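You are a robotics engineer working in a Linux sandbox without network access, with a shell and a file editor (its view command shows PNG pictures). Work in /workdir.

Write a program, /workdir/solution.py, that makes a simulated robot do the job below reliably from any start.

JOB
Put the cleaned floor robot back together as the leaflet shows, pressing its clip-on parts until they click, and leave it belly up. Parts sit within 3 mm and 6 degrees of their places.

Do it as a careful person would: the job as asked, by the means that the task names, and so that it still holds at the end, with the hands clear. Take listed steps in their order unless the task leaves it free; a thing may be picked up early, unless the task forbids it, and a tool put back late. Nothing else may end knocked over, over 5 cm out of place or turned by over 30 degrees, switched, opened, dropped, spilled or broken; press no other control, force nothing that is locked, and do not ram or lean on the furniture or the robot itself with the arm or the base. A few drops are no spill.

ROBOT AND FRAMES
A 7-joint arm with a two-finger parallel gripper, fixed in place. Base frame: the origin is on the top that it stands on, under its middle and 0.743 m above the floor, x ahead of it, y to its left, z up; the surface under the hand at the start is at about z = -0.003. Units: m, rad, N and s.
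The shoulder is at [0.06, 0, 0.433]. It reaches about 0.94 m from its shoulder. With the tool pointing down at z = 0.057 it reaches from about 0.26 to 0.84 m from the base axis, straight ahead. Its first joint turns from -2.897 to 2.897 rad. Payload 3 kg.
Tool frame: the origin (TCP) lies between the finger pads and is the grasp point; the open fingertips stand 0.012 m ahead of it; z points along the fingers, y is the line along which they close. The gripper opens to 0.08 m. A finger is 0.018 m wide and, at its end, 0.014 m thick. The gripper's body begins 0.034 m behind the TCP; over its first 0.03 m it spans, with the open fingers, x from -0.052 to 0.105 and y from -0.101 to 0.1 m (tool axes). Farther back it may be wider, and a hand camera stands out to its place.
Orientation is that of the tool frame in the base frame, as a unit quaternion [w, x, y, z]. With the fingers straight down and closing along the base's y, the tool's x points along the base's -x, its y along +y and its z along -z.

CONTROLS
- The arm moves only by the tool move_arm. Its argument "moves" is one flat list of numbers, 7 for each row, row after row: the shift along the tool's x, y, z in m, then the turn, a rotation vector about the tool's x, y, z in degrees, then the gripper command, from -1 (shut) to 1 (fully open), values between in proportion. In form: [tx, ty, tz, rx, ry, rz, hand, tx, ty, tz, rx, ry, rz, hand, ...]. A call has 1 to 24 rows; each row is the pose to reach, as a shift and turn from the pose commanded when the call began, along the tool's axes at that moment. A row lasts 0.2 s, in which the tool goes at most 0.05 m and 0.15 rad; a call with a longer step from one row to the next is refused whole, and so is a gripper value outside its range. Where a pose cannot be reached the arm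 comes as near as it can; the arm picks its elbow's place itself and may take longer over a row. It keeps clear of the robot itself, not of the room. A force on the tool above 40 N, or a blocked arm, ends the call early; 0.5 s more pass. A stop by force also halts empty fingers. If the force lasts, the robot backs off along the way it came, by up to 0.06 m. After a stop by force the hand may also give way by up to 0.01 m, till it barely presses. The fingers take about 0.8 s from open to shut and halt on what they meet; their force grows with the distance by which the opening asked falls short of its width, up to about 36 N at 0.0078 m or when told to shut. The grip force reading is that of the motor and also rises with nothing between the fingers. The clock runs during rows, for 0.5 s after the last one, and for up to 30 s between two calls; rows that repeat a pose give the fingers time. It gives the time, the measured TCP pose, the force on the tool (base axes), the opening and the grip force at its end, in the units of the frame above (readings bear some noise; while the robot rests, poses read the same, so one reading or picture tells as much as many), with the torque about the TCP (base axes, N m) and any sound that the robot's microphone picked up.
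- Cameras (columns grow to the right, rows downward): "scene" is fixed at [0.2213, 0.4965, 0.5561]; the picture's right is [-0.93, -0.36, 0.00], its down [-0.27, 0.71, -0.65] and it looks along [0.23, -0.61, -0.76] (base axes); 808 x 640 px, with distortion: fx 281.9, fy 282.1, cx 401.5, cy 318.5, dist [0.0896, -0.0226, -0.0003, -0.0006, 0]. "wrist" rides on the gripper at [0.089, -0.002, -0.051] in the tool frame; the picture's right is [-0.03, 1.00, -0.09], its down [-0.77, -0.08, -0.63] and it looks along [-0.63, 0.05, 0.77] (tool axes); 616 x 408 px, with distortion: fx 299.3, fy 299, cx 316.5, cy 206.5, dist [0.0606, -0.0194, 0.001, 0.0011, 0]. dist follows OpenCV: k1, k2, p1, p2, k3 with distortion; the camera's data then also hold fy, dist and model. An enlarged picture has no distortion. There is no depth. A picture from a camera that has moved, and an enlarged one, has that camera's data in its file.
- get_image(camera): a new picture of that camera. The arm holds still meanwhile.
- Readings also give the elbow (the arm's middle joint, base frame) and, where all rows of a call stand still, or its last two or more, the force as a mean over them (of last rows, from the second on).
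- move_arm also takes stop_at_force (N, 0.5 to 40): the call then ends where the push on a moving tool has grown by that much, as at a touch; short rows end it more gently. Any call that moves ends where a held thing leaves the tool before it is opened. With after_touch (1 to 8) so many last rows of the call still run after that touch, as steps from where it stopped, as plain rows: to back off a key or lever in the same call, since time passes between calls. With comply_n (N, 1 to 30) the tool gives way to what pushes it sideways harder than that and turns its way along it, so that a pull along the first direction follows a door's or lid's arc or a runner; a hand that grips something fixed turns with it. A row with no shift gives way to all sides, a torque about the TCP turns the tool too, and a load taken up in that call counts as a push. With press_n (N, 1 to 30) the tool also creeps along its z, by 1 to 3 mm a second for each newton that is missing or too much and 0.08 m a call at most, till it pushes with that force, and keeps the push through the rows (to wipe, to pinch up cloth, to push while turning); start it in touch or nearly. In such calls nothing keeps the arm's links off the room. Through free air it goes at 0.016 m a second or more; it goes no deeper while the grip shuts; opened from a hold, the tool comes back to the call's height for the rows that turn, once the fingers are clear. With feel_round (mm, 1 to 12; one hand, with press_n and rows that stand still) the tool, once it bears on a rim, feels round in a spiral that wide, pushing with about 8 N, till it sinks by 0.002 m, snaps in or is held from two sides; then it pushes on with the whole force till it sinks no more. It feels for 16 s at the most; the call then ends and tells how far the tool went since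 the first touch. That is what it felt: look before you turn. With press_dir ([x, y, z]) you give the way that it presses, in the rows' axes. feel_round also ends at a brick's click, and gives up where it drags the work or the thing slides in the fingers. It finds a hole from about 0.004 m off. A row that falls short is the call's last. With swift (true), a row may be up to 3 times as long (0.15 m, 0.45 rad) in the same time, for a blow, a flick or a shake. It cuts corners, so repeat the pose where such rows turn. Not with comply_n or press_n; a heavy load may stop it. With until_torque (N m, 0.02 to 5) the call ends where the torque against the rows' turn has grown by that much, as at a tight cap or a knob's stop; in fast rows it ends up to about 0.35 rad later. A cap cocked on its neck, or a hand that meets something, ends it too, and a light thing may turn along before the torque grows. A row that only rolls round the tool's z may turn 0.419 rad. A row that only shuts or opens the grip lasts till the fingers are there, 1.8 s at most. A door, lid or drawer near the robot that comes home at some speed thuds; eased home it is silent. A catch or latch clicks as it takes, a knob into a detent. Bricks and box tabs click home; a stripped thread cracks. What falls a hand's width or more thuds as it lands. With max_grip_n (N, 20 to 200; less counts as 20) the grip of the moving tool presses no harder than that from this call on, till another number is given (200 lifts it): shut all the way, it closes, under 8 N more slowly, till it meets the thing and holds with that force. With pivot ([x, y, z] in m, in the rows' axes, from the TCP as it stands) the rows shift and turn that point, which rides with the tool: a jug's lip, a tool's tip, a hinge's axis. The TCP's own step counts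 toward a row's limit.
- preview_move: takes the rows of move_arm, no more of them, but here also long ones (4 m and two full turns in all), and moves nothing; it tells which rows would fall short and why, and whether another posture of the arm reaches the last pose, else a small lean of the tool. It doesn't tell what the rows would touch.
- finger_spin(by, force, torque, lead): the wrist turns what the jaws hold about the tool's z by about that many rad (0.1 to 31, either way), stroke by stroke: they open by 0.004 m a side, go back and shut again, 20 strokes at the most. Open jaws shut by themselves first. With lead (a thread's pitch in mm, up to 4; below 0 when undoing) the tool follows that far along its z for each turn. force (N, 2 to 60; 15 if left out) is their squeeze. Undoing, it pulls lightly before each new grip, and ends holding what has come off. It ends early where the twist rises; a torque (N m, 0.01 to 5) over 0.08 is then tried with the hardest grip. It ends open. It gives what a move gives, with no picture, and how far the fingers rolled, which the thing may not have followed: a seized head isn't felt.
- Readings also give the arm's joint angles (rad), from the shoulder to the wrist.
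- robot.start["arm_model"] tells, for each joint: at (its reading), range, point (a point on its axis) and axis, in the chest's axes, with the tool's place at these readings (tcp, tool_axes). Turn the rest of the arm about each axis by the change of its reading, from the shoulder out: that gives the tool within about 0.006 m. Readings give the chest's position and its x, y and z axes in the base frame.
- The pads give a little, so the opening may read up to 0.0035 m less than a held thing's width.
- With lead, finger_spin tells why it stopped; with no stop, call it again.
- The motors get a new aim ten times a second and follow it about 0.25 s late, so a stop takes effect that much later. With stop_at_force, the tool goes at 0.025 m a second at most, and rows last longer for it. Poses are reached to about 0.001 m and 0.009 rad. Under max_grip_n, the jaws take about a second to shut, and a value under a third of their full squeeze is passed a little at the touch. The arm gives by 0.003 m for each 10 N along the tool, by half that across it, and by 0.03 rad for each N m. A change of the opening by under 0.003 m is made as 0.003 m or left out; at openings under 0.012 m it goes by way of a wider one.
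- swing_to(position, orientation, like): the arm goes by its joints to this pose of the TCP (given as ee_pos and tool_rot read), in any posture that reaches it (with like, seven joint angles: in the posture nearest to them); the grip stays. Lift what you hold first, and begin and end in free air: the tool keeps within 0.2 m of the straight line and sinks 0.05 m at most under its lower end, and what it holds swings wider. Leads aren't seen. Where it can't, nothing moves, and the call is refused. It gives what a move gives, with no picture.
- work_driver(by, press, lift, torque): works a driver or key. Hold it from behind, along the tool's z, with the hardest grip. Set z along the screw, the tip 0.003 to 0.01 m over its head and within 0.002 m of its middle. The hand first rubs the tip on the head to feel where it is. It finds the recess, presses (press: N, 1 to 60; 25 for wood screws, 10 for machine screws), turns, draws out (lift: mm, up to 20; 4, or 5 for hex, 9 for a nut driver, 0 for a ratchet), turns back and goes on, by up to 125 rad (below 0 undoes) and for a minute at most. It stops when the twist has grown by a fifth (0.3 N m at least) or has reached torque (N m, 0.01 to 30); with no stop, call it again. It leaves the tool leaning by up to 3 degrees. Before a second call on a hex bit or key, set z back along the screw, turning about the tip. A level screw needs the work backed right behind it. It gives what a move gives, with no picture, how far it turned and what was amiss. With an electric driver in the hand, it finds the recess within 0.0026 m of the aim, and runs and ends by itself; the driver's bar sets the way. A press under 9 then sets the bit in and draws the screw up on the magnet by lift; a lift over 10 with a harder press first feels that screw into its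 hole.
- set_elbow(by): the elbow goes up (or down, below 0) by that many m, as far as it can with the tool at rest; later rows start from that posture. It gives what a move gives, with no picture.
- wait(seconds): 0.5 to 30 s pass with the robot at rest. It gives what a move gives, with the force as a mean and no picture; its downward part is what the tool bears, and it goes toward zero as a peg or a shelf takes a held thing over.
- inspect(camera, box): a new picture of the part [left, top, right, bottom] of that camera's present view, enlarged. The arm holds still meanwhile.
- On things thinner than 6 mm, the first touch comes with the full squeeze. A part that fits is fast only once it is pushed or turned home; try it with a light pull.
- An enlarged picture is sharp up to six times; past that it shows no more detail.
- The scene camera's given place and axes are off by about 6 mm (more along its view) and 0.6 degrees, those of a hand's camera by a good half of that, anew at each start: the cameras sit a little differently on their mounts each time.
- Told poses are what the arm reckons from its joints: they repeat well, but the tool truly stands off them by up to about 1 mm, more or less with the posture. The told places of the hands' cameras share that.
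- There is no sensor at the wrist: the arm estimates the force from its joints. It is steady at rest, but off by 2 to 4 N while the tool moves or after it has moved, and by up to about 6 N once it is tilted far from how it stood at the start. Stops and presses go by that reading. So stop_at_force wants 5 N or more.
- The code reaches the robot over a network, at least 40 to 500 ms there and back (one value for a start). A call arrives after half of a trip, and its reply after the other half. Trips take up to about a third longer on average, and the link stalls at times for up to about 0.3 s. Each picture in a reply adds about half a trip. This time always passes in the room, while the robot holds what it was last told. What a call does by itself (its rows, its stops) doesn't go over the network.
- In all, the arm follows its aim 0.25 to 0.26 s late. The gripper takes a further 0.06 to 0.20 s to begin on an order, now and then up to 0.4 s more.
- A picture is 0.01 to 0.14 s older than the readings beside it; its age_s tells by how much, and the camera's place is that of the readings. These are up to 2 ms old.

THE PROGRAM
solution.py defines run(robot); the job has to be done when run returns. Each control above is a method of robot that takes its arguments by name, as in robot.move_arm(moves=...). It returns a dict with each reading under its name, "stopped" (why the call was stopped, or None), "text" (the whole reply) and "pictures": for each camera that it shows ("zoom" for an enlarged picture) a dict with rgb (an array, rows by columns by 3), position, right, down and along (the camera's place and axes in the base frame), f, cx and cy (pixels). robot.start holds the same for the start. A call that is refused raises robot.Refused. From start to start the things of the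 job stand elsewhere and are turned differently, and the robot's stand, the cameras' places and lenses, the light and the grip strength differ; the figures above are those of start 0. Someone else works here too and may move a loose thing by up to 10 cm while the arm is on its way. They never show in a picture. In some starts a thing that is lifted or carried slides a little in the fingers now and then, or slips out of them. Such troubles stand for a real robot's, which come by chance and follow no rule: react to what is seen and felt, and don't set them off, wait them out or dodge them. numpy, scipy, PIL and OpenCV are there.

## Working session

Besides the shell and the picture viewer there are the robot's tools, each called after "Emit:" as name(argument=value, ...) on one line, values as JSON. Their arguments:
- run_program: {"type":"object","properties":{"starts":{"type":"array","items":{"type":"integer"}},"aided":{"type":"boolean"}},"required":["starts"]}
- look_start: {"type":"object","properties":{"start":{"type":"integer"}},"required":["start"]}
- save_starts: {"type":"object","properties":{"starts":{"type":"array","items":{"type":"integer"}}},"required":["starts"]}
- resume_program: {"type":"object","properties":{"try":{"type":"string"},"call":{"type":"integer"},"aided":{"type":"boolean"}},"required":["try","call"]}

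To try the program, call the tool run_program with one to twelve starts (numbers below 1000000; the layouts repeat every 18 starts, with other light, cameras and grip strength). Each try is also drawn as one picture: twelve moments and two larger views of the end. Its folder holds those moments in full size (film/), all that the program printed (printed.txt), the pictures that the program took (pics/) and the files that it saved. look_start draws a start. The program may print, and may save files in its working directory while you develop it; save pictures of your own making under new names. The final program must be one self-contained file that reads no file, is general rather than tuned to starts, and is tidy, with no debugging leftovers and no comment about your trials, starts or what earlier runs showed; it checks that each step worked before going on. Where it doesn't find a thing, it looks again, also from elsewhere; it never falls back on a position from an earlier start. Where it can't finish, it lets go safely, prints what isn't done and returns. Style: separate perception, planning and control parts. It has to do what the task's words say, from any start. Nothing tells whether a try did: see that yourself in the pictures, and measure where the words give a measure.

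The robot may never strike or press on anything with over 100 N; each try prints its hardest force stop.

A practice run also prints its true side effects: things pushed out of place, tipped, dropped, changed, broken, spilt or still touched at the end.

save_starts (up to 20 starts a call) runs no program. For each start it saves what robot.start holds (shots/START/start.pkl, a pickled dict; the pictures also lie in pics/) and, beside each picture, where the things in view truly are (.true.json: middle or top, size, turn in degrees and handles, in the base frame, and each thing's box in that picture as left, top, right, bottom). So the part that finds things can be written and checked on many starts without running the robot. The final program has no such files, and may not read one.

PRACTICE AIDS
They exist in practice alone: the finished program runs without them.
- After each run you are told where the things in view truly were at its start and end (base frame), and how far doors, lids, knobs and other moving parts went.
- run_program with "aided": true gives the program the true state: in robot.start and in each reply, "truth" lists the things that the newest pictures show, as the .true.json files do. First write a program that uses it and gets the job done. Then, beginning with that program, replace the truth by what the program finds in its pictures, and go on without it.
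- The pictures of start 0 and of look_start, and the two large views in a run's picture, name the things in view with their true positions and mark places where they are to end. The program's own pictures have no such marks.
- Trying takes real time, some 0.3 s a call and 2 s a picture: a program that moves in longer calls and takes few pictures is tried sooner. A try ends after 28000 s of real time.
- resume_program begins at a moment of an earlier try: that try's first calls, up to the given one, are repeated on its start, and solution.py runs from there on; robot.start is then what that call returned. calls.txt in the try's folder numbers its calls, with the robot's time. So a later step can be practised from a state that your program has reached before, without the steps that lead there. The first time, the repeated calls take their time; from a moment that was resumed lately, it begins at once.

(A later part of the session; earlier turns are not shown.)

```bash
cd /workdir && cat src/f_*.py
```

```text
# ======================================================================================
# Control: the arm and its camera
# ======================================================================================

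class Trouble(Exception):
    """A step did not work out."""


class Dropped(Trouble):
    """The held part left the fingers."""


class Lost(Exception):
    """The job cannot go on."""


class Arm:
    """Moves the tool. `goal` is the pose last commanded, `pose` the one last measured.
    `latched` counts the clicks heard, less the pops of parts coming off again."""
    ROW_TURN, CREEP = 0.14, 0.6 * MM

    def __init__(self, robot):
        self.robot, self.latched = robot, 0
        self._read(robot.start)
        self.goal, self.opening = self.pose, self.width

    def _read(self, reply):
        w, x, y, z = reply["tool_rot"]
        self.pose = frame(reply["ee_pos"], Rotation.from_quat((x, y, z, w)).as_matrix())
        self.joints, self.force = np.array(reply["joint angles"]), np.array(reply["contact_force"])
        self.width, self.stopped = reply["width"], reply["stopped"]
        heard = str(reply.get("heard"))
        self.latched += heard.count("snap") + heard.count("click") - heard.count("pop")
        if self.stopped:
            self.goal = self.pose
        if "left the tool" in str(self.stopped):
            raise Dropped("it slipped out of the fingers")

    def swing(self, stance):
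        """Goes to a stance by the joints. Returns False if the robot refuses to."""
        x, y, z, w = Rotation.from_matrix(stance.pose[:3, :3]).as_quat().tolist()
        try:
            self._read(self.robot.swing_to(position=stance.pose[:3, 3].tolist(), orientation=[w, x, y, z],
                                           like=stance.joints.tolist()))
        except self.robot.Refused:
            log("  refusal", str(__import__("sys").exc_info()[1])[:150])  # DEV
            return False
        if self.stopped:
            raise Trouble(f"a swing was stopped ({self.stopped})")
        self.goal = stance.pose
        return True

    def follow(self, poses, **options):
        """Runs through poses, one row each. Returns whether it got to the end."""
        hand = float(np.clip(2 * self.opening / FULL_OPENING - 1, -1, 1))
        for first in range(0, len(poses), 24):
            batch = poses[first:first + 24]
            steps = [inverse(self.goal) @ pose for pose in batch]
            rows = [[*step[:3, 3], *np.degrees(rotation_vector(step[:3, :3])), hand] for step in steps]
            self._read(self.robot.move_arm(moves=np.ravel(rows).tolist(), **options))
            if self.stopped:
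                return False
            self.goal = self.pose if "press_n" in options else batch[-1]
        return True

    def move(self, target, step=0.03, **options):
        """Goes straight to a pose, by rows of at most `step`."""
        change = inverse(self.goal) @ target
        shift, turn = change[:3, 3], rotation_vector(change[:3, :3])
        count = int(max(np.linalg.norm(shift) / step, np.linalg.norm(turn) / self.ROW_TURN)) + 1
        shares = np.arange(1, count + 1) / count
        return self.follow([self.goal @ frame(shift * share, rotation(turn * share)) for share in shares], **options)

    def set_jaws(self, opening, **options):
        if opening != self.opening:
            self.opening = opening
            self.follow([self.goal] * 2, **options)

    def bear_down(self, force):
        """Sinks slowly till it pushes with a force, and then eases off."""
        for _ in range(3):
            rows = [shifted(self.goal, -count * self.CREEP * EZ) for count in range(1, 25)]
            if not self.follow(rows, stop_at_force=float(np.clip(force - self.force[2], 5, force))):
                break

    def feel_round(self):
        """Feels for an opening beneath what it holds, and then eases off."""
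        down = (-self.goal[2, :3]).tolist()
        self.follow([self.goal] * 5, press_n=10, press_dir=down, feel_round=3)
        self.follow([self.goal] * 3, press_n=3, press_dir=down)


class Camera:
    """Takes undistorted, enlarged pictures with the camera on the hand."""

    def __init__(self, robot, arm):
        self.robot, self.arm = robot, arm
        self.lens = robot.start["pictures"]["wrist"]
        self.size = np.array(self.lens["rgb"].shape[1::-1])
        self.in_tool = inverse(arm.pose) @ told_pose(self.lens)
        self.mount = np.eye(4)

    def shoot(self, box):
        picture = self.robot.inspect(camera="wrist", box=[int(edge) for edge in box])["pictures"]["zoom"]
        hand = [solid.placed(self.arm.pose) for solid in fingers(self.arm.width) + PALM[:2]]
        return View(picture, self.mount, hand)

    def tool_pose(self, view):
        """Where the tool was when a picture was taken."""
        return view.told @ inverse(self.in_tool)

    def pixels(self, points):
        """Where points lie in the camera's own, distorted picture."""
        local = transform(inverse(self.arm.pose @ self.in_tool @ self.mount), points)
        flat = np.clip(local[:, :2] / np.maximum(local[:, 2:], 0.01), -1.3, 1.3)
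        square, lens = (flat ** 2).sum(1, keepdims=True), self.lens
        bulge = 1 + lens["dist"][0] * square + lens["dist"][1] * square ** 2
        return flat * bulge * lens["f"] + (lens["cx"], lens["cy"])

    def picture_of(self, points, margin=15, widest=450):
        """Views that between them cover these points, as far as the camera sees them."""
        pixels = self.pixels(points)
        low = np.clip(pixels.min(0) - margin, 0, self.size - 60)
        high = np.clip(pixels.max(0) + margin, low + 60, self.size)
        counts = ((high - low) / self.size * self.size[0] / widest).astype(int) + 1
        columns, rows = (np.linspace(a, b, count + 1) for a, b, count in zip(low, high, counts))
        return [self.shoot((left, top, right, bottom))
                for top, bottom in zip(rows, rows[1:]) for left, right in zip(columns, columns[1:])]

    def panorama(self):
        """Four overlapping views of all that the camera sees."""
        width, height = self.size
        return [self.shoot((left * width, top * height, (left + 0.55) * width, (top + 0.55) * height))
                for top, left in product((0, 0.35), (0, 0.45))]


class Hand:
    """Takes, carries, presses and sets down parts. `held` is the pose of `load` in the tool frame."""
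    GENTLE, FIRM, HARD = 12, 28, 34

    def __init__(self, arm, planner):
        self.arm, self.planner, self.world = arm, planner, planner.world
        self.load = self.held = self.gripped = None

    def travel(self, stance):
        """Goes through free air to a stance."""
        if stance is None:
            raise Trouble("a pose is out of reach")
        load = self.load and skin(self.world.solids_of(self.load.kind.shape, self.held), 0.012)
        route = self.planner.route(self.arm.joints, stance, self.arm.width, load, self.load)
        if route is None:
            raise Trouble("there is no clear way")
        while route:
            if self.arm.swing(route[0]):
                route.pop(0)
            elif np.abs(route[0].joints - self.arm.joints).max() > 0.15:
                log("refused", self.arm.joints, route[0].joints)  # DEV
                route.insert(0, self.planner.stance_at((self.arm.joints + route[0].joints) / 2))
            elif not self.arm.move(route[0].pose) or distance(self.arm.pose, route.pop(0).pose) > 0.004:
                raise Trouble("the arm cannot go that way")

    def tool_for(self, pose):
        """The tool's pose that brings the load to a pose."""
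        return pose @ inverse(self.held)

    def take(self, part, grasp):
        """From just above a part: grips and lifts it."""
        arm, world, planned = self.arm, self.world, part.pose @ grasp.entry
        foot = world.foot_of(part.kind, part.pose)
        tips = transform(planned, finger_skin(grasp.opening))[:, 2].min()
        tool = backed_off(planned, np.clip(min(foot, world.body[2, 3]) + 1.5 * MM - tips, 0, 4 * MM))
        arm.set_jaws(grasp.opening)
        if not (arm.move(backed_off(tool, 0.03)) and arm.move(tool, 0.005, stop_at_force=9)):
            raise Trouble("the fingers met something")
        arm.set_jaws(0.0)
        log("gripped", arm.width, grasp.width, arm.force)  # DEV
        if not -0.0065 < arm.width - grasp.width < 0.004:
            raise Trouble("the jaws did not shut on it")
        self.load, self.held = part, shifted(inverse(grasp.pose), (inverse(arm.pose) @ planned)[:3, 3] * (1, 0, 1))
        self.gripped = arm.width
        sunk = max(0.0, world.ground_under(part.pose) - foot)
        arm.move(shifted(tool, (0.03 + sunk) * EZ), 0.01)

    def check_grip(self):
        if self.arm.width < 0.3 * self.gripped:
            raise Dropped("the jaws are empty")

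    def release(self, back=Planner.APPROACH):
        arm, self.load = self.arm, None
        arm.set_jaws(min(max(arm.width + 0.007, 0.013), FULL_OPENING))
        arm.move(backed_off(arm.goal, back), 0.012)

    def set_down(self, pose):
        """Lowers the load to a pose till it touches, and lets go."""
        arm, tool = self.arm, self.tool_for(pose)
        self.travel(self.planner.stance(shifted(tool, 0.03 * EZ), tool))
        if arm.move(shifted(tool, 0.004 * EZ), 0.005, stop_at_force=6):
            arm.move(shifted(tool, -0.014 * EZ), 0.0015, stop_at_force=6)
        log("set down", inverse(tool) @ arm.pose, arm.force)  # DEV
        self.load.pose = arm.pose @ self.held
        self.release()

    def lower_into(self, seat):
        """From above a seat: lowers the load as far as the fingers can follow, and presses it if that is
        all the way. Returns whether it went in, and whether it did so smoothly."""
        arm, world, kind, latched = self.arm, self.world, self.load.kind, self.arm.latched
        lowest = deepest(kind, inverse(self.held), arm.width, world.scale)
        inside, smooth = max(kind.entry - 5, lowest), True

        def sink_to(height, step, **options):
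            return arm.move(self.tool_for(world.in_seat(seat, height)), step, **options)

        def above(height):
            log("  at", world.height_of(arm.pose @ self.held), "for", height, arm.force)  # DEV
            return world.height_of(arm.pose @ self.held) > height + 2 and arm.latched == latched

        if not sink_to(max(kind.entry + 3, lowest), 0.005, stop_at_force=10):
            return False, False
        sink_to(inside, 0.001)
        if inside < kind.entry - 3.5 and above(max(inside, kind.home + 2)):
            arm.feel_round()
            smooth = False
            if above(max(inside, kind.home + 2)):
                return False, False
        way_left = world.height_of(arm.goal @ self.held) - lowest
        if way_left > 1:
            arm.move(shifted(arm.goal, -way_left * MM * world.scale * EZ), 0.003, stop_at_force=self.GENTLE)
        if not kind.clicks or lowest > kind.home + 1:
            return True, smooth
        arm.bear_down(self.FIRM)
        if above(kind.home):
            arm.feel_round()
            arm.bear_down(self.FIRM)
        return not above(kind.home), arm.latched > latched

    def twist_to(self, seat):
        """Turns a load that sits on a peg to the angle of its seat."""
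        askew = wrap(yaw_of(inverse(self.world.in_seat(seat, 0)) @ self.arm.pose @ self.held))
        log("askew", np.degrees(askew))  # DEV
        if abs(askew) > 0.035:
            self.arm.move(self.arm.pose @ frame(yaw=askew))

    def push(self, part, seat, force):
        """Presses a part in its seat with the fingertips. Returns the height at which it then sits."""
        arm, world, kind = self.arm, self.world, part.kind
        tool = self.planner.choose_push(part, seat, arm.joints)
        if tool is None:
            raise Trouble("the fingers cannot get at it")
        lowest = world.in_seat(seat, kind.home) @ tool
        self.travel(self.planner.stance(backed_off(part.pose @ tool, 0.01), lowest))
        arm.set_jaws(kind.push.width * MM * world.scale)
        if not arm.move(backed_off(lowest, -0.006), 0.003, stop_at_force=7):
            arm.bear_down(force)
        height = world.height_of(arm.pose @ inverse(tool))
        log("pushed", kind.name, height - kind.home, arm.force)  # DEV
        part.pose = world.in_seat(seat, max(height, kind.home))
        arm.move(backed_off(arm.goal, 0.03), 0.015)
        return height
```

```bash
cd /workdir && cat src/g_*.py
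```

```text
# ======================================================================================
# The job: looking around
# ======================================================================================

class Scout:
    """Takes the camera to where it sees things, and keeps the world up to date."""
    SURE, LIKELY, CONFIRMED, WORTH_A_LOOK = 0.85, 0.72, 0.62, 0.5

    def __init__(self, hand, camera):
        self.hand, self.camera = hand, camera
        self.arm, self.planner, self.world = hand.arm, hand.planner, hand.world
        self.veers = cycle((0, 1.5, 0.7, -1.5))

    def face(self, points, *how):
        """Takes the camera to a viewpoint of these points. False if there is none."""
        for stance in islice(self.planner.viewpoints(np.atleast_2d(points), *how), 4):
            with suppress(Trouble):
                self.hand.travel(stance)
                self.arm.set_jaws(FULL_OPENING)
                return True
        return False

    def survey(self):
        world = self.world
        self.arm.move(shifted(self.arm.goal, 0.08 * EZ), 0.045)
        views = self.locate_body()
        self.locate_leaflet(views)
        self.calibrate()
        views += self.search(LEAFLET_ORDER)
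        outlines = [world.footprint(part.kind.shape, part.pose) for part in world.parts]
        world.bench = cv2.convexHull(np.vstack(outlines + [world.footprint(BODY_HULL, world.body)]))
        chart = Chart(views, world.body, (0.75, 0.5), 4 * MM, world.tall() + world.hull())
        world.heaps = [heap for heap in find_heaps(chart)
                       if -0.25 < cv2.pointPolygonTest(world.bench, heap.pose[:2, 3].tolist(), True) < -0.02]
        log("surveyed", len(world.parts), len(world.heaps))  # DEV

    def locate_body(self):
        for azimuth in (0, -0.9, 0.9, -1.8, 1.8):
            middle = rotation(EZ * azimuth) @ (0.48, 0, 0)
            if self.face(middle, 0.62):
                views = self.camera.panorama()
                fit = find_body(views, middle)
                log("body", fit.support, fit.in_sight, fit.scale)  # DEV
                if fit.support > 0.7:
                    self.world.body, self.world.scale = fit.pose, fit.scale
                    return views
        raise Trouble("the robot's body is nowhere to be seen")

    def locate_leaflet(self, views):
        world = self.world
        for aside in (0, -250, 250):
            target = world.in_body(aside, 280, 120)[:3, 3]
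            if self.face(target, 0.52, yaw_of(world.body) + np.pi / 2 - self.planner.bearing(target), (0.5, 0.25, 0)):
                views = views + self.camera.panorama()
                sureness, pose = find_leaflet(views, world)
                log("leaflet", sureness, inverse(world.body) @ pose)  # DEV
                world.leaflet = [solid.placed(pose) for solid in LEAFLET.solids if sureness > 0.55]
                if sureness > 0.9:
                    return

    def calibrate(self):
        """Fits the body, the kit's scale and the camera's mount to views from far and near."""
        world, views = self.world, []
        deck = world.in_body(0, 0, DECK)
        edges = transform(world.body, BODY.samples[::10, :3] * world.scale)
        for aside, veer, slant, away in ((0, 0, 0, 0.46), (0.12, 0, 0, 0.3), (-0.12, 0, 0, 0.3), (0, -1.5, 0.4, 0.19),
                                         (0, 0, 0.2, 0.19), (0, 1.5, 0.4, 0.19), (0, 3, 0.6, 0.19)):
            if self.face(transform(deck, (aside, 0, 0)), away, veer, (slant, 0.2, 0)):
                views += self.camera.picture_of(edges)
        fit = fit_shape(BODY, views, world.body, world.scale, (0.02, 0.02, 0.01, 0.003, 0.003, 0.1),
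                        (12, 8, 5, 3, 2, 1.2, 0.8), scale_slack=0.03, calibrate=True)
        log("calibrated", fit.support, fit.scale, self.camera.mount, fit.pose, len(views))  # DEV
        if fit.support < 0.7:
            raise Trouble("the body does not look as it should")
        world.body, world.scale = fit.pose, fit.scale

    def search(self, kinds, near=None):
        """Looks for the missing parts of these kinds in widening rounds about a point, or else about the
        body's two sides. Doubtful sightings get a closer look. Returns the views taken from above."""
        world, seen, veer = self.world, [], next(self.veers)
        tumbled = bool(world.tumbled.intersection(kinds))
        spots = self.planner.spots_to_search(tumbled)
        middles = [world.in_body(x, -40, 0)[:3, 3] for x in (330, -330)] if near is None else [near]
        for radius in (0.22, 1) if near is None else (0.1, 0.25, 2):
            doubtful = []
            while any(map(world.lacks, kinds)):
                wanted = spots[cdist(spots[:, :2], np.array(middles)[:, :2]).min(1) < radius]
                if not len(wanted):
                    break
                target = wanted[np.exp(-(cdist(wanted, wanted) / 0.15) ** 2).sum(1).argmax()]
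                views = self.camera.panorama() if self.face(target, 0.4, veer, (0, 0.25, 0.5)) else []
                spots = spots[~covered(spots, target, 0.18 if tumbled else 0.25, views, world.tall() + world.hull())]
                for height in (-3, DECK + 6)[:1 + tumbled] if views else ():
                    ground = frame((*target[:2], world.in_body(0, 0, height)[2, 3]))
                    doubtful += self.spot(kinds, Chart(views, ground, (0.3, 0.3), screens=world.tall() + world.hull()))
                seen += views
            self.follow_up(doubtful)
        return seen

    def spot(self, kinds, chart):
        """Notes the missing parts that a chart clearly shows, and returns the doubtful sightings."""
        def may_lie(kind, pose):
            return chart.ground[2, 3] < world.ground_under(pose) + 0.02 and world.has_room(kind, pose)

        world, doubtful = self.world, []
        for kind in sorted(filter(world.lacks, kinds), key=lambda kind: kind is DUST_BOX):
            lies = lies_of(kind, world.scale) if kind in world.tumbled else [UPRIGHT]
            for sureness, pose in sightings(kind, chart, world.scale, may_lie, lies):
                if sureness > self.SURE and kind not in world.tumbled and world.has_room(kind, pose):
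                    log("spotted", kind.name, sureness, off(kind, pose))  # DEV
                    world.parts.append(Part(kind, pose))
                elif sureness > self.WORTH_A_LOOK:
                    doubtful.append((sureness, Part(kind, pose)))
                if not world.lacks(kind):
                    break
        return doubtful

    def follow_up(self, doubtful):
        """Examines the best few sightings of every kind that is still missing."""
        world, tried = self.world, []
        for _, part in sorted(doubtful, key=lambda sighting: -sighting[0]):
            core = world.core_of(part.kind, part.pose)
            same = [np.linalg.norm(core - other) for kind, other in tried if kind is part.kind]
            if world.lacks(part.kind) and len(same) < 4 and min(same, default=1) > 0.04 and world.has_room(part.kind, part.pose):
                log("doubtful", part.kind.name, _, off(part.kind, part.pose))  # DEV
                tried.append((part.kind, core))
                world.parts.append(part)
                self.examine(part)

    def look_at(self, points, *how):
        """Close views of these points, or none if the camera cannot get to see them."""
        return self.camera.picture_of(points, 30) if self.face(points, 0.22, *how) else []

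    def examine(self, part):
        """Measures a loose part from close by, and from all round if it may have tumbled or one look
        leaves doubt. Returns the views. Forgets the part if it is not there."""
        world, kind, tumbled = self.world, part.kind, part.kind in self.world.tumbled
        corners, screens = world.corners_of(kind.shape, part.pose), world.tall() + world.hull() + world.kit(part)
        views = self.look_at(corners, 0, (0, 0.25, 0.5)) if tumbled else self.look_at(corners)
        if views:
            ground = frame((*world.core_of(kind, part.pose)[:2], world.foot_of(kind, part.pose)))
            chart = Chart(views, ground, (0.13, 0.13), 1.5 * MM, screens)
            fit = fit_upright(kind, chart, part.pose, world)
            if tumbled or self.WORTH_A_LOOK < merit(kind, fit, views) < self.LIKELY:
                views = sum((self.look_at(corners, veer, (0.65, 0.4, 0.2)) for veer in (-1.6, 0, 1.6, 3.1)), views)
                fit = (fit_tumbled(kind, chart, views, part.pose, world.scale, lambda *where: world.has_room(*where, part)) if tumbled
                       else fit_resting(kind, views, fit.pose, world.scale, world.ground_under(fit.pose), screens))
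            log("examined", kind.name, merit(kind, fit, views), fit.support, fit.in_sight, off(kind, fit.pose), show=fit)  # DEV
            if merit(kind, fit, views) > self.CONFIRMED:
                backwards = kind is ROLLER and chevron_side(fit.pose, world.scale, chart.views) < 0
                part.pose = fit.pose @ frame(yaw=np.pi * backwards)
                return views
        world.parts.remove(part)
        return None

    def confirm(self, part, earlier):
        """Checks that a part is still where it was in earlier views, and refines its pose."""
        world, kind = self.world, part.kind
        screens = world.hull() + world.kit(part)
        views = self.camera.picture_of(world.corners_of(kind.shape, part.pose))
        fit = fit_resting(kind, earlier + views, part.pose, world.scale, world.ground_under(part.pose), screens)
        now = judge(kind.shape, views, fit.pose, world.scale, screens)
        log("confirm", fit.support, now.support, now.in_sight, off(kind, fit.pose), show=fit)  # DEV
        if now.matches and now.support < 0.55:
            raise Trouble("it has moved")
        part.pose = fit.pose

    def measure_hold(self, views=None):
        """Measures how the load lies in the fingers."""
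        hand, shape = self.hand, self.hand.load.kind.shape
        views = views or self.camera.picture_of(self.world.corners_of(shape, self.arm.pose @ hand.held), 25)
        hand.check_grip()
        tool = self.camera.tool_pose(views[-1])
        fit = fit_held(hand.load.kind, views, tool, hand.held, self.world.scale, self.world.hull() + self.world.kit(hand.load))
        log("in hand", fit.support, fit.in_sight, inverse(tool) @ fit.pose @ inverse(hand.held), off(hand.load.kind, fit.pose), show=fit)  # DEV
        if fit.support < max(0.55, 0.88 - 0.1 * len(hand.load.mishaps)):
            self.arm.follow([self.arm.goal])
            hand.check_grip()
            raise Trouble("it lies askew in the fingers")
        hand.held = inverse(tool) @ fit.pose

    def sight(self, seat):
        """Measures the load and the body in the same pictures."""
        world, hand, shape = self.world, self.hand, self.hand.load.kind.shape
        rim = world.in_seat(seat, DECK)
        views = self.camera.picture_of(np.vstack([world.corners_of(shape, pose) for pose in (self.arm.pose @ hand.held, rim)]), 90)
        self.measure_hold(views)
        screens = world.kit(hand.load) + world.solids_of(shape, self.arm.pose @ hand.held)
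        fit = fit_shape(BODY, views, world.body, world.scale, UNMOVED, (3, 1.5, 0.8), screens, pivot=rim)
        log("body", fit.support, fit.in_sight, inverse(world.body) @ fit.pose, len(views), show=fit)  # DEV
        if fit.support < 0.65:
            raise Trouble("the body has moved")
        world.move_body(fit.pose)

    def relocate_body(self):
        """Measures the body anew from above, wherever it may have been pushed."""
        world, views = self.world, []
        edges = transform(world.body, BODY.samples[::10, :3] * world.scale)
        for aside in (-70, 70):
            if self.face(world.in_body(aside, 0, DECK)[:3, 3], 0.36, 0, (0, 0.25)):
                views += self.camera.picture_of(edges, 40)
        guesses = Chart(views, world.body, (0.3, 0.3)).candidates(BODY, world.scale, (-0.6, 0.6), 2)
        seated = world.kit(*(part for part in world.parts if not part.seat))
        fits = [fit_shape(BODY, views, guess, world.scale, (0.02, 0.02, *UNMOVED[2:5], 0.1), (6, 4, 2, 1),
                          [solid.placed(guess @ inverse(world.body)) for solid in seated]) for guess in [world.body] + guesses]
        fit = max(fits, key=lambda fit: fit.support)
        log("relocated", fit.support, inverse(world.body) @ fit.pose, show=fit)  # DEV
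        if fit.support > 0.65:
            world.move_body(fit.pose)
        return views

    def review(self):
        """Looks the body over, and forgets every part whose seat is in plain view and does not show it."""
        world, views = self.world, self.relocate_body()
        for part in list(world.parts):
            fit = judge(part.kind.shape, views, part.pose, world.scale, world.hull() + world.kit(part), 2.5)
            log("review", part.kind.name, fit.support, fit.in_sight, off(part.kind, part.pose))  # DEV
            if fit.in_sight > 0.6 and fit.support < 0.35:
                world.parts.remove(part)


# ======================================================================================
# The job: assembly
# ======================================================================================

class Job:
    ATTEMPTS = 14

    def __init__(self, robot):
        self.world, self.arm = World(), Arm(robot)
        self.camera = Camera(robot, self.arm)
        self.planner = Planner(robot.start, self.world, self.camera.in_tool)
        self.hand = Hand(self.arm, self.planner)
        self.scout = Scout(self.hand, self.camera)
        self.lost_at = self.stuck = None

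    def find(self, kind):
        """A loose part of a kind, freshly measured, with the views of it."""
        for _ in range(4):
            if self.world.lacks(kind):
                self.scout.search([kind], self.lost_at)
            if self.world.lacks(kind):
                self.world.tumbled.add(kind)
            for part in self.world.loose(kind)[:1]:
                self.lost_at = part.pose[:3, 3]
                views = self.scout.examine(part)
                if views:
                    return part, views
        raise Lost(f"the {kind.name} is nowhere to be seen")

    def pick(self, part, grasp, views):
        tool = part.pose @ grasp.entry
        part.mishaps.append(grasp)
        log("grasp", part.kind.name, grasp.cost, grasp.crowding, grasp.seats, grasp.width, grasp.opening)  # DEV
        self.hand.travel(self.planner.stance(backed_off(tool, self.planner.APPROACH), tool))
        self.scout.confirm(part, views)
        self.hand.take(part, grasp)
        self.scout.measure_hold()

    def resting_place(self, part, grasp, away_from):
        """A pose on the bench, on a bare spot if there is one, from which a part is easy to take."""
        half = np.abs(self.world.corners_of(part.kind.shape, np.eye(4))[:, :2]).max(0) + 0.006
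        views, spare = [], None
        for pose in self.planner.free_places(part, away_from):
            bare = is_bare(views, pose, half)
            if (bare or (bare is None and len(views) < 5)) and self.planner.allows_regrasp(part, grasp, pose):
                spare = pose if spare is None else spare
                if bare is None and self.scout.face(pose[:3, 3], 0.36, 0, (0, 0.25)):
                    views.append(self.camera.shoot((0, 0, *self.camera.size)))
                if is_bare(views, pose, half):
                    return pose
        if spare is None:
            raise Trouble("there is no place to take it anew")
        return spare

    def shift(self, part, grasp, views, away_from=None):
        """Moves a part to a handier place."""
        if grasp is None:
            raise Trouble("no grasp reaches it")
        place = self.resting_place(part, grasp, away_from)
        log("rest", place)  # DEV
        self.pick(part, grasp, views)
        self.hand.set_down(place @ grasp.rest)
        part.mishaps.clear()

    def goes_in(self, part, seat):
        """Brings the held part over a seat and lowers it. If it does not go in, lifts it again."""
        world, hand, arm, kind, held = self.world, self.hand, self.arm, part.kind, self.hand.held
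        hand.travel(self.planner.stance(*(hand.tool_for(world.in_seat(seat, z)) for z in (kind.entry + HOVER, kind.home))))
        self.scout.sight(seat)
        if angle_between(held, hand.held) > 0.1:
            return False
        entered, smoothly = hand.lower_into(seat)
        if entered and (kind.spins or not smoothly):
            self.scout.measure_hold()
            if kind.spins:
                hand.twist_to(seat)
            entered = world.seat_under(kind, arm.pose @ hand.held) is not None
        if not entered:
            arm.move(shifted(arm.goal, HOVER * MM * EZ), 0.01)
        return entered

    def insert(self, part):
        """Brings the held part into its seat and presses it home."""
        world, hand, arm, latched = self.world, self.hand, self.arm, self.arm.latched
        for _ in range(3):
            seat = self.planner.choose_seat(part, inverse(hand.held))
            if seat is None:
                raise Trouble("its seat is out of reach in this grasp")
            if self.goes_in(part, seat):
                part.pose = world.in_seat(seat, world.height_of(arm.pose @ hand.held))
                log("release at", world.height_of(part.pose), arm.latched - latched)  # DEV
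                hand.release(0.03)
                return self.settle(part, seat, latched)
        raise Trouble("it does not go in")

    def settle(self, part, seat, latched):
        """Pushes a part in its seat till it has clicked or, if it is not the clip-on sort, lies at the bottom.
        `latched` is the count of clicks before it went in."""
        kind, hand = part.kind, self.hand
        for force in (hand.FIRM, hand.HARD) if kind.clicks else (hand.GENTLE, hand.FIRM):
            if self.arm.latched <= latched:
                above = hand.push(part, seat, force) - kind.home
            if self.arm.latched > latched or (not kind.clicks and -4.5 < above < 2):
                part.pose, part.seat = self.world.in_seat(seat, kind.home), seat
                log("SEATED", kind.name, self.arm.latched - latched, off(kind, part.pose))  # DEV
                return
        self.stuck = part
        raise Trouble("it does not go home")

    def advance(self, kind):
        """One step toward seating a part of a kind: clears the way, fetches it or puts it in."""
        part, views = self.find(kind)
        seat = self.world.seat_under(kind, part.pose)
        if seat and part is not self.stuck:
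            part.pose = self.world.in_seat(seat, self.world.height_of(part.pose))
            return self.settle(part, seat, self.arm.latched)
        grasp = self.planner.choose_grasp(part, part.pose)
        for other in self.planner.neighbours(part, grasp) if grasp else ():
            self.scout.examine(other)
            grasp = self.planner.choose_grasp(part, part.pose)
        blocker = self.planner.blocker(part, grasp)
        if blocker:
            views = self.scout.examine(blocker)
            if views:
                self.shift(blocker, self.planner.choose_grasp(blocker, blocker.pose), views, part)
        elif grasp and grasp.seats:
            self.pick(part, grasp, views)
            self.insert(part)
        else:
            self.shift(part, grasp, views)

    def recover(self, trouble):
        """Puts back what is still held, gets clear and checks where the body is."""
        hand, arm = self.hand, self.arm
        if hand.load and not isinstance(trouble, Dropped):
            with suppress(Trouble):
                hand.set_down(hand.load.pose)
        if hand.load:
            self.world.parts.remove(hand.load)
            self.world.tumbled.add(hand.load.kind)
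            self.lost_at = arm.pose[:3, 3]
        with suppress(Trouble):
            hand.release(0.03)
            self.scout.relocate_body()

    def assemble(self):
        for kind in LEAFLET_ORDER:
            attempts = 0
            while self.world.free_seats(kind):
                checkpoint(self)  # DEV
                attempts += 1
                if attempts > self.ATTEMPTS * len(kind.seats):
                    raise Lost(f"the {kind.name} cannot be fitted")
                try:
                    self.advance(kind)
                except Trouble as trouble:
                    log("TROUBLE", kind.name, trouble)  # DEV
                    print(f"{kind.name}: {trouble}")
                    self.recover(trouble)

    def run(self):
        try:
            self.scout.survey()
            self.assemble()
            self.scout.review()
            self.assemble()
        except (Lost, Trouble) as trouble:
            log("GAVE UP", trouble)  # DEV
            print(f"Stopped: {trouble}.")
        missing = [kind.name for kind in LEAFLET_ORDER if self.world.free_seats(kind)]
        print("Not fitted: " + ", ".join(missing) if missing else "All parts are home.")


def run(robot):
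    Job(robot).run()
```

```bash
cd /workdir && cat build.py dev/ck.py dev/ed.py dev/sv.py dev/p1.py dev/devlog.py dev/aid.py lg
```

```text
import sys,glob,re
src=''.join(open(f).read() for f in sorted(glob.glob('/workdir/src/[a-z]_*.py')))
if len(sys.argv)>1:
    src+='\n\n'+'\n'.join(open(f'/workdir/dev/{n}.py').read() for n in sys.argv[1:] if '/' not in n)
    src+='\nRESUME=%r\n'%next(('/workdir/'+n for n in sys.argv[1:] if '/' in n),None)
else:
    src=''.join(l for l in src.splitlines(True) if not l.rstrip().endswith('# DEV'))
compile(src,'solution.py','exec');open('/workdir/solution.py','w').write(src);print(len(src.splitlines()),'lines')
import pickle,glob,sys,json
exec(''.join(open(f).read() for f in sorted(glob.glob('/workdir/src/[a-z]_*.py')))); exec(open('/workdir/dev/aid.py').read())
np.set_printoptions(precision=3,suppress=True,linewidth=160)
def log(*a,**k): pass
def off(*a): return ''
def load(run,n):
    st=pickle.load(open(glob.glob(f'/workdir/runs/{run}/ck{n}.pkl')[0],'rb'))
    class R: start=dict(st['start'],pictures=dict(wrist=st['wrist']))
    job=Job(R); w=job.world; w.body,w.scale,w.bench=st['body'],st['scale'],st['bench']
    w.parts=[Part(KINDS[n],p,s) for n,p,s in st['parts']]; w.leaflet,w.heaps=([Solid(*c) for c in st[k]] for k in ('leaflet','heaps'))
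    job.camera.mount[:]=st['mount']; job.known=st['known']; job.run_dir=run; return job
def view(job,n,width=.08):
    f=f'/workdir/runs/{job.run_dir}/pics/{n:03d}_zoom'; p=json.load(open(f+'.json')); p['rgb']=cv2.imread(f+'.png')[:,:,::-1]
    v=View(p,job.camera.mount); t=job.camera.tool_pose(v); v.screens=[s.placed(t) for s in fingers(width)+PALM[:2]]; return v
def err(job,kind,pose):
    P=[true_pose(t,job.world.scale) for t in job.known if t['name']==kind.name]
    p=min(P,key=lambda p:distance(p,pose)); return np.round(np.r_[(inverse(p)@pose)[:3,3]*1e3,np.degrees(wrap(yaw_of(pose)-yaw_of(p),kind.period)),np.degrees(tilt_of(pose))],1)
import re,os
def pics_of(run):
    calls=[l.split() for l in open(f'/workdir/runs/{run}/calls.txt') if l[0].isdigit()]
    ins=[int(c[0]) for c in calls if c[3]=='inspect']
    files=sorted(int(os.path.basename(f).split('_')[0]) for f in glob.glob(f'/workdir/runs/{run}/pics/*_zoom.png'))
    return dict(zip(ins[-len(files):] if len(ins)>len(files) and files[0]>20 else ins,files))
def views_at(job,pm,n,width=.08):
    V=[]
    while n in pm: V.insert(0,view(job,pm[n],width)); n-=1
    return V
def picks(run):
    pm=pics_of(run); ck=ex=None
    for l in open(f'/workdir/runs/{run}/log.txt'):
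        n=int(l.split()[0])
        if 'checkpoint' in l: ck=n; moved=False
        if '~ moved' in l: moved=True
        if m:=re.search(r'examined ([a-z ]+) ',l): ex=(n,KINDS[m[1]])
        if 'confirm' in l and not moved and n in pm:
            job=load(run,ck); A,B=views_at(job,pm,ex[0]),views_at(job,pm,n); t=job.camera.tool_pose(B[0])
            L=job.world.loose(ex[1])
            if L: yield job,min(L,key=lambda p:distance(p.pose,t)),A,B,n
def draw(fit):
    ims=[]
    for m in fit.matches:
        im=(255*(m.view.rgb[:,:,::-1]/255.)**.7).astype(np.uint8).copy()
        for p,k in list(zip(m.view.project(m.points)[0],m.pull(0,.3e-3)[1]))[::2]:
            cv2.circle(im,tuple(int(v) for v in np.round(p*16)),12,(0,255,0) if k>.5 else (0,0,255),-1,cv2.LINE_AA,4)
        ims.append(im)
    return ims
def grid(ims,cols,size=None):
    ims=[cv2.resize(i,size,interpolation=cv2.INTER_AREA) if size else i for i in ims]; ims+=[0*ims[0]]*(-len(ims)%cols)
    cv2.imwrite('/workdir/v.png',np.vstack([np.hstack(ims[i:i+cols]) for i in range(0,len(ims),cols)]))
def holds(run):
    """in-hand events: job, kind, views, n, previous-log"""
    pm=pics_of(run)
    for l in open(f'/workdir/runs/{run}/log.txt'):
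        n=int(l.split()[0])
        if 'checkpoint' in l: ck=n
        if m:=re.search(r'grasp ([a-z ]+) ',l): k=KINDS[m[1]]
        if m:=re.search(r'gripped (\S+)',l): wd=float(m[1])
        if 'in hand' in l and n in pm: yield (lambda ck=ck,n=n,wd=wd:(j:=load(run,ck),views_at(j,pm,n,wd))),k,n,l
def sub(f,a,b,n=1):
    s=open(f).read(); assert s.count(a)>=1,(f,a); open(f,'w').write(s.replace(a,b) if n==0 else s.replace(a,b,n))
def span(f,a,b,new):
    s=open(f).read(); i=s.index(a); j=s.index(b,i+1) if b else len(s); open(f,'w').write(s[:i]+new+s[j:])
A,B,C,D,E_,F,G=('/workdir/src/'+n+'.py' for n in ('a_geometry','b_models','c_fitting','d_finding','e_planning','f_control','g_job'))
import pickle,glob,sys
sys.path.insert(0,'/workdir/dev')
exec(open('/workdir/dev/meas.py').read()); exec(open('/workdir/dev/aid.py').read())
def survey(s):
    out,start=pickle.load(open(glob.glob(f'/workdir/runs/01[89]_start{s}/survey.pkl')[0],'rb'))
    T=list(start['truth'])
    for o in out:
        for t in o[3]:
            if 'centre' in t and not any(t['name']==u['name'] and 'centre' in u and np.linalg.norm(np.subtract(t['centre'],u['centre']))<.03 for u in T): T.append(t)
    V={}
    for tag,pic,pose,_ in out:
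        V.setdefault(tag,[]).append(View(pic,np.eye(4),[Solid(pose@s.pose,s.half+4*MM) for s in fingers(.08)+PALM[:2]]))
    return V,true_world(T),T,start
def calibrated(s):
    V,w,T,st=survey(s); vs=sum(V.values(),[]); m=np.eye(4)
    for v in vs: v.mount=m
    f=fit_shape(BODY,vs,w.body,w.scale,(.001,.001,.001,.002,.002,.02),(12,8,5,3,2),calibrate=True)
    return V,w,T,st
def setup(s):
    V,w,T,st=calibrated(s); vs=sum(V.values(),[])
    f=find_leaflet(V['leaf']+V['over'],w); w.leaflet=[q.placed(f.pose) for q in LEAFLET.solids]
    w.heaps=find_heaps(Chart(vs,w.in_body(0,50,-3),(.7,.45),4*MM,w.hull()+w.leaflet))
    w.bench=cv2.convexHull(np.vstack([w.footprint(p.kind.shape,p.pose) for p in w.parts]))
    class R: start=st
    arm=Arm(R); return V,w,arm,Planner(st,w,Camera(R,arm).in_tool)
exec(open('dev/sv.py').read())
import time
for s in map(int,sys.argv[1:]):
    V,w,arm,P=setup(s); line=str(s); t=time.time()
    def rest(p,g,avoid=None):
        global line
        q=next((q for q in P.free_places(p,avoid) if P.allows_regrasp(p,g,q)),None)
        if q is None: line+='(NOREST)'; return
        line+='(w%.0f t%.0f rest %.2f)'%(g.width*1e3,180-np.degrees(tilt_of(g.entry)),distance(q,p.pose)); p.pose=q
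    for k in LEAFLET_ORDER:
        for p in w.loose(k):
            n=k.name.split()[-1][:4]
            g=P.choose_grasp(p,p.pose); o=P.blocker(p,g)
            while o: og=P.choose_grasp(o,o.pose); line+=f' [{o.kind.name} {og.cost:.1f}]'; rest(o,og,p); g=P.choose_grasp(p,p.pose); o=P.blocker(p,g) if line.count('[')<4 else None
            if g is None: line+=f' {n}:NONE'; p.seat=w.free_seats(k)[0]; p.pose=w.in_seat(p.seat,k.home); continue
            if g.cost>.5: line+=f' {n}:{g.cost:.1f}/{g.crowding:.1f}'
            if not g.seats: rest(p,g); g=P.choose_grasp(p,p.pose)
            p.seat=P.choose_seat(p,g.pose) or w.free_seats(k)[0]; p.pose=w.in_seat(p.seat,k.home)
    print(line,'%.0fs'%(time.time()-t),flush=True)
# ---- development only ----
import time as _time, pickle as _pickle, os as _os, traceback as _tb
_LOG = open('log.txt', 'w'); _N = [0, 0.0, 0]; _T0 = _time.time()
def _fmt(v):
    if isinstance(v, np.ndarray) and v.shape == (4, 4):
        return '<%.1f %.1f %.1f|%.1f %.1f %.1f>' % (*v[:3, 3] * 1e3, *np.degrees(rotation_vector(v[:3, :3])))
    if isinstance(v, np.ndarray): return '[' + ' '.join('%.3g' % x for x in v.ravel()) + ']'
    if isinstance(v, (float, np.floating)): return '%.4g' % v if abs(v) >= 10 else '%.3g' % v
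    return str(v)
def log(*a, show=None):
    tag = ''
    if show is not None and show.matches:
        _N[2] += 1; tag = ' #%d' % _N[2]; ims = []
        for m in show.matches:
            im = (255 * (m.view.rgb[:, :, ::-1] / 255.) ** .7).astype(np.uint8).copy()
            for p, k in zip(m.view.project(m.points)[0], m.pull(0, .3e-3)[1]):
                cv2.circle(im, tuple(int(v) for v in np.round(p * 16)), 18, (0, 255, 0) if k > .5 else (0, 0, 255), -1, cv2.LINE_AA, 4)
            ims.append(im)
        h = max(i.shape[0] for i in ims)
        cv2.imwrite('fit%03d.jpg' % _N[2], np.hstack([np.pad(i, ((0, h - i.shape[0]), (0, 4), (0, 0))) for i in ims[-4:]]), [cv2.IMWRITE_JPEG_QUALITY, 80])
    print('%d %.0f:' % (_N[0], _N[1]), *map(_fmt, a), tag, file=_LOG, flush=True)
class _Spy:
    def __init__(s, r): s.r = r; s.start = r.start; s.Refused = r.Refused; s.known = []; s.job = None; _SPY.append(s); _note(s, r.start.get('truth'))
    def __getattr__(s, n):
        def call(**k):
            rep = getattr(s.r, n)(**k); _N[0] += 1; _N[1] = rep.get('time_s', _N[1]); _note(s, rep.get('truth')); s.last = rep
            known = ('time_s', 'ee_pos', 'tool_rot', 'contact_force', 'moment', 'width', 'grasp_force', 'joint', 'elbow', 'chest', 'truth', 'mean force', 'stops so far')
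            extra = [l for l in rep['text'].split('\n') if not l.startswith(known)]
            if extra and n != 'inspect': log('  >', ' | '.join(extra).replace('the force on the tool changed by as much as was asked', 'touch').split('; the commanded')[0][:200])
            return rep
        return call
_SPY = []
def off(kind, pose):
    T = _SPY[0].known; s = T[0]['size'][0] / .301 if T else 1
    P = [true_pose(t, s) for t in T if t['name'] == kind.name]
    if not P: return '-'
    p = min(P, key=lambda p: distance(p, pose)); d = (inverse(p) @ pose)[:3, 3] * 1e3
    return '{%.1f %.1f %.1f|%.0f t%.0f}' % (*d, np.degrees(wrap(yaw_of(pose) - yaw_of(p), 2 * np.pi if kind is ROLLER else kind.period)), np.degrees(tilt_of(pose)))
def _note(spy, truth):
    for t in truth or []:
        same = [u for u in spy.known if u['name'] == t['name']]
        if 'centre' not in t or (t['name'] not in KINDS and t['name'] != 'floor robot body'): continue
        seen = [u['centre'] for u in truth if u['name'] == t['name'] and u is not t]
        dist = lambda u: np.linalg.norm(np.subtract(u['centre'], t['centre'])) + (u['centre'] in seen)
        u = min(same, key=dist, default=None); n = len(KINDS[t['name']].seats) if t['name'] in KINDS else 1
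        if u is None or (len(same) < n and dist(u) > .12): spy.known.append(dict(t)); continue
        job = getattr(spy, 'job', None); held = job and job.hand.load and job.hand.load.kind.name == t['name']
        if dist(u) > .0025 and not held: log('  ~ moved', t['name'], np.subtract(t['centre'], u['centre']) * 1e3, t['yaw'] - u['yaw'])
        u.update(centre=t['centre'], yaw=t['yaw'])
def checkpoint(job):
    w = job.world; job.arm.robot.job = job; pack = lambda L: [(s.pose, s.half, s.cylinder) for s in L]
    st = dict(body=w.body, scale=w.scale, parts=[(p.kind.name, p.pose, p.seat) for p in w.parts], leaflet=pack(w.leaflet), heaps=pack(w.heaps), bench=w.bench, lost=job.lost_at,
              mount=job.camera.mount, goal=job.arm.goal, opening=job.arm.opening, start={k: v for k, v in job.arm.robot.start.items() if k != 'pictures'}, wrist=job.camera.lens, n=_N[0], known=job.arm.robot.known)
    st['wrist'] = dict(st['wrist'], rgb=np.zeros(st['wrist']['rgb'].shape[:2] + (0,)))
    _pickle.dump(st, open('ck%d.pkl' % _N[0], 'wb')); log('---- checkpoint')
def _resume(robot, path):
    st = _pickle.load(open(path, 'rb')); now = robot.start; robot.start = dict(st['start'], pictures=dict(wrist=st['wrist'])); job = Job(robot); job.arm._read(dict(now, stopped=None)); _N[0] = st['n']
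    w = job.world; w.body, w.scale, w.bench, job.lost_at, robot.known = st['body'], st['scale'], st['bench'], st['lost'], st['known']
    w.parts = [Part(KINDS[n], p, s) for n, p, s in st['parts']]; w.leaflet, w.heaps = ([Solid(*c) for c in st[k]] for k in ('leaflet', 'heaps'))
    job.camera.mount[:] = st['mount']; job.arm.goal, job.arm.opening = st['goal'], st['opening']
    job.scout.survey = lambda: None; job.run()
_run = run
def run(robot):
    try: _resume(_Spy(robot), RESUME) if RESUME else _run(_Spy(robot))
    except Exception: log(' | '.join(l.strip() for l in _tb.format_exc().splitlines() if l.startswith('  File') or not l.startswith(' ')).replace('File "solution.py", line',''))
    log('real time', _time.time() - _T0, 'cpu', _time.process_time())
KINDS = {k.name: k for k in LEAFLET_ORDER}
HEIGHT = {"battery pack":38,"battery cover":15,"brush roller":32,"axle clip":18,"brush guard":23,"wheel module":66,"dust box":46,"mesh screen":18,"pleated filter":17,"mop plate":16,"side brush":16,"ball caster":32.4}
def true_pose(t, s):
    k = KINDS[t['name']]; yaw = np.radians(t['yaw']) + (np.pi/2 if k in (CLIP, WHEEL) else 0)
    return frame(t['centre'], yaw=yaw) @ frame(np.array([-11.6 if k is SIDE_BRUSH else 0, 0, -HEIGHT[k.name]/2])*MM*s)
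def true_world(T, w=None):
    w = w or World(); b = T[0]; w.scale = b['size'][0]/.301
    w.body = frame((*b['centre'][:2], b['foot_top_z'][0]), yaw=np.radians(b['yaw']))
    w.parts = [Part(KINDS[t['name']], true_pose(t, w.scale)) for t in T if t['name'] in KINDS]
    return w
#!/bin/bash
# lg [run-glob] [grep]
d=$(ls -d /workdir/runs/*$1 | tail -1); sed 's/mean force: \[[^]]*\] *|\? *//; s/stops so far: [0-9]*, the hardest at [0-9.]* N *|\? *//; s/; the commanded pose.*//; s/the force on the tool changed by as much as was asked/touch/; s/-0\.0\b/0/g; s/\b0\.0\b/0/g' $d/log.txt | grep -v '> *$' | grep -E "${2:-.}" | cut -c1-${3:-220}
```

```bash
cd /workdir && cat dev/r1.py dev/u1.py dev/topple.py; ls runs/023_start41 runs/025_start13 | head -80
```

```text
exec(open('/workdir/dev/ck.py').read())
import time
R=[]
for run in sys.argv[1:]:
  for job,part,A,B,n in picks(run):
    w=job.world; sc=job.scout; sc.face=lambda *a:True; k=part.kind; t=time.time()
    job.camera.picture_of=lambda *a:A
    if not sc.examine(part): print(run,n,k.name,'LOST'); continue
    e1=err(job,k,part.pose); job.camera.picture_of=lambda *a:B
    try: sc.confirm(part,A)
    except Trouble: print('moved',end=' ')
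    e2=err(job,k,part.pose); tt=min((t for t in job.known if t['name']==k.name),key=lambda t:np.linalg.norm(part.pose[:3,3]-t['centre']))['tilt']
    R.append(np.r_[e1,e2])
    if max(np.linalg.norm(e1[:3]-(0,0,1))/4,np.linalg.norm(e2[:3]-(0,0,1))/2.5)>1 or (abs(e2[4]-tt)>2.5 and k is not ROLLER): print(run,n,k.name,e1,e2,'true tilt',tt,'%.1fs'%(time.time()-t))
R=np.array(R); print(len(R),R.mean(0),R.std(0))
exec(open('dev/ck.py').read()); import time
ims=[]
for s in (41,44,49):
    n=int(glob.glob(f'runs/023_start{s}/ck*.pkl')[0].split('ck')[-1][:-4]); job=load(f'023_start{s}',n); w=job.world; w.parts=[]
    for i,(name,t,P,m,sc,b) in enumerate(pickle.load(open(f'runs/023_start{s}/toppled.pkl','rb'))):
        if len(P)<2 or (len(sys.argv)>1 and not re.search(sys.argv[1],f'{s}/{i} {name} t{t["tilt"]}')): continue
        k=KINDS[name]; V=[View(p,m) for p in P]; w.tumbled={k}; t0=time.time()
        for v in V: v.screens=[q.placed(job.camera.tool_pose(v)) for q in fingers(.08)+PALM[:2]]
        g=frame((t['centre'][0]+.01,t['centre'][1]-.008,t['foot_top_z'][0]+.005))
        f=fit_tumbled(k,Chart(V[:1],g,(.13,.13),1.5*MM,w.tall()+w.hull()),V,g,sc,w.has_room)
        print(s,i,name,'true',t['tilt'],'fit',round(np.degrees(tilt_of(f.pose))),((w.core_of(k,f.pose)-t['centre'])*1e3).round(),round(merit(k,f,V),2),round(f.support,2),round(time.time()-t0),flush=True)
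        ims+=draw(f)[:2]
grid(ims,6,(320,213))
def _assemble(job):
    w, hand, arm, P, sc = job.world, job.hand, job.arm, job.planner, job.scout
    spy = arm.robot; spy.job = job; rng = np.random.default_rng(int(abs(w.body[0, 3]) * 1e5)); out = []
    for kind in (CLIP, BATTERY, CASTER, SIDE_BRUSH, WHEEL, DUST_BOX, MESH, FILTER, COVER, GUARD, MOP, CLIP, SIDE_BRUSH):
        try:
            part = w.loose(kind)[0]; views = sc.examine(part)
            if not views: continue
            g = P.choose_grasp(part, part.pose); job.pick(part, g, views); at = part.pose[:3, 3]
            for _ in range(400):
                ax = unit([*rng.normal(size=2), 0]); ang = rng.uniform(1.4, 2.3)
                tool = frame(at * (1, 1, 0) + (*rng.normal(size=2) * .03, rng.uniform(.08, .17)), rotation(ax * ang) @ rotation(EZ * rng.uniform(0, 7)) @ DOWN)
                k = P.kinematics; q = None
                for post in (0,):
                    q = k.solve(tool, post)
                if q is not None and clearance(transform(tool, PALM_SKIN), P.obstacles(part)) > .02 and k.forearm(q)[:, 2].min() > .1 and P.route(arm.joints, Stance(tool, q), arm.width, None, part): break
            else: tool = shifted(arm.goal, .1 * EZ); q = k.solve(tool)
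            hand.travel(Stance(tool, q)); hand.load = None; arm.set_jaws(.08); log('dropped', kind.name, ang)
            arm.move(shifted(arm.goal, .08 * EZ)); w.parts.remove(part)
            sc.face(tool[:3, 3] * (1, 1, 0), .45); job.camera.shoot((0, 0, 616, 408))
            T = [t for t in spy.last['truth'] if t['name'] == kind.name]
            t = min(T, key=lambda t: np.linalg.norm(tool[:2, 3] - t['centre'][:2]) - .2 * (t['tilt'] > 30)); log(t); V = []
            for h in (0, 1.7, -1.7):
                az = np.arctan2(t['centre'][1], t['centre'][0] - .06)
                if sc.face(np.array(t['centre']), .24, az + h, (.5, .25)): V += job.camera.picture_of(np.array(t['centre']) + np.array(list(product((-1, 1), (-1, 1), (-.2, .2)))) * max(t['size']) * .5, 20, 700)
            out.append((kind.name, t, [(dict(rgb=v.rgb, f=v.f, cx=v.centre[0], cy=v.centre[1], position=v.told[:3, 3], right=v.told[:3, 0], down=v.told[:3, 1], along=v.told[:3, 2])) for v in V], job.camera.mount, w.scale, w.body))
            _pickle.dump(out, open('toppled.pkl', 'wb'))
            w.heaps.append(Solid(frame(t['centre']), np.array([.02, .02, (t['foot_top_z'][1] - t['foot_top_z'][0]) / 2])))
        except (Trouble, IndexError, ValueError, AttributeError) as e:
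            log('skip', kind.name, e); hand.load = None; arm.set_jaws(.08); arm.move(shifted(arm.goal, .05 * EZ))
    w.heaps = [h for h in w.heaps if h.cylinder]; checkpoint(job); raise Trouble('enough')
Job.assemble = _assemble
runs/023_start41:
calls.txt
ck382.pkl
film
film.png
fit001.jpg
fit002.jpg
fit003.jpg
fit004.jpg
fit005.jpg
fit006.jpg
fit007.jpg
fit008.jpg
fit009.jpg
fit010.jpg
fit011.jpg
fit012.jpg
fit013.jpg
fit014.jpg
fit015.jpg
fit016.jpg
fit017.jpg
fit018.jpg
fit019.jpg
fit020.jpg
fit021.jpg
fit022.jpg
fit023.jpg
fit024.jpg
fit025.jpg
fit026.jpg
fit027.jpg
fit028.jpg
fit029.jpg
fit030.jpg
fit031.jpg
fit032.jpg
fit033.jpg
fit034.jpg
fit035.jpg
fit036.jpg
fit037.jpg
fit038.jpg
fit039.jpg
log.txt
pics
printed.txt
solution.py
toppled.pkl

runs/025_start13:
calls.txt
ck1001.pkl
ck103.pkl
ck1180.pkl
ck129.pkl
ck1359.pkl
ck147.pkl
ck1538.pkl
ck166.pkl
ck1717.pkl
ck186.pkl
ck1896.pkl
ck2075.pkl
ck210.pkl
ck2254.pkl
ck236.pkl
ck2433.pkl
ck262.pkl
ck287.pkl
ck311.pkl
ck335.pkl
ck362.pkl
ck382.pkl
ck402.pkl
ck422.pkl
ck438.pkl
ck464.pkl
ck54.pkl
ck643.pkl
```

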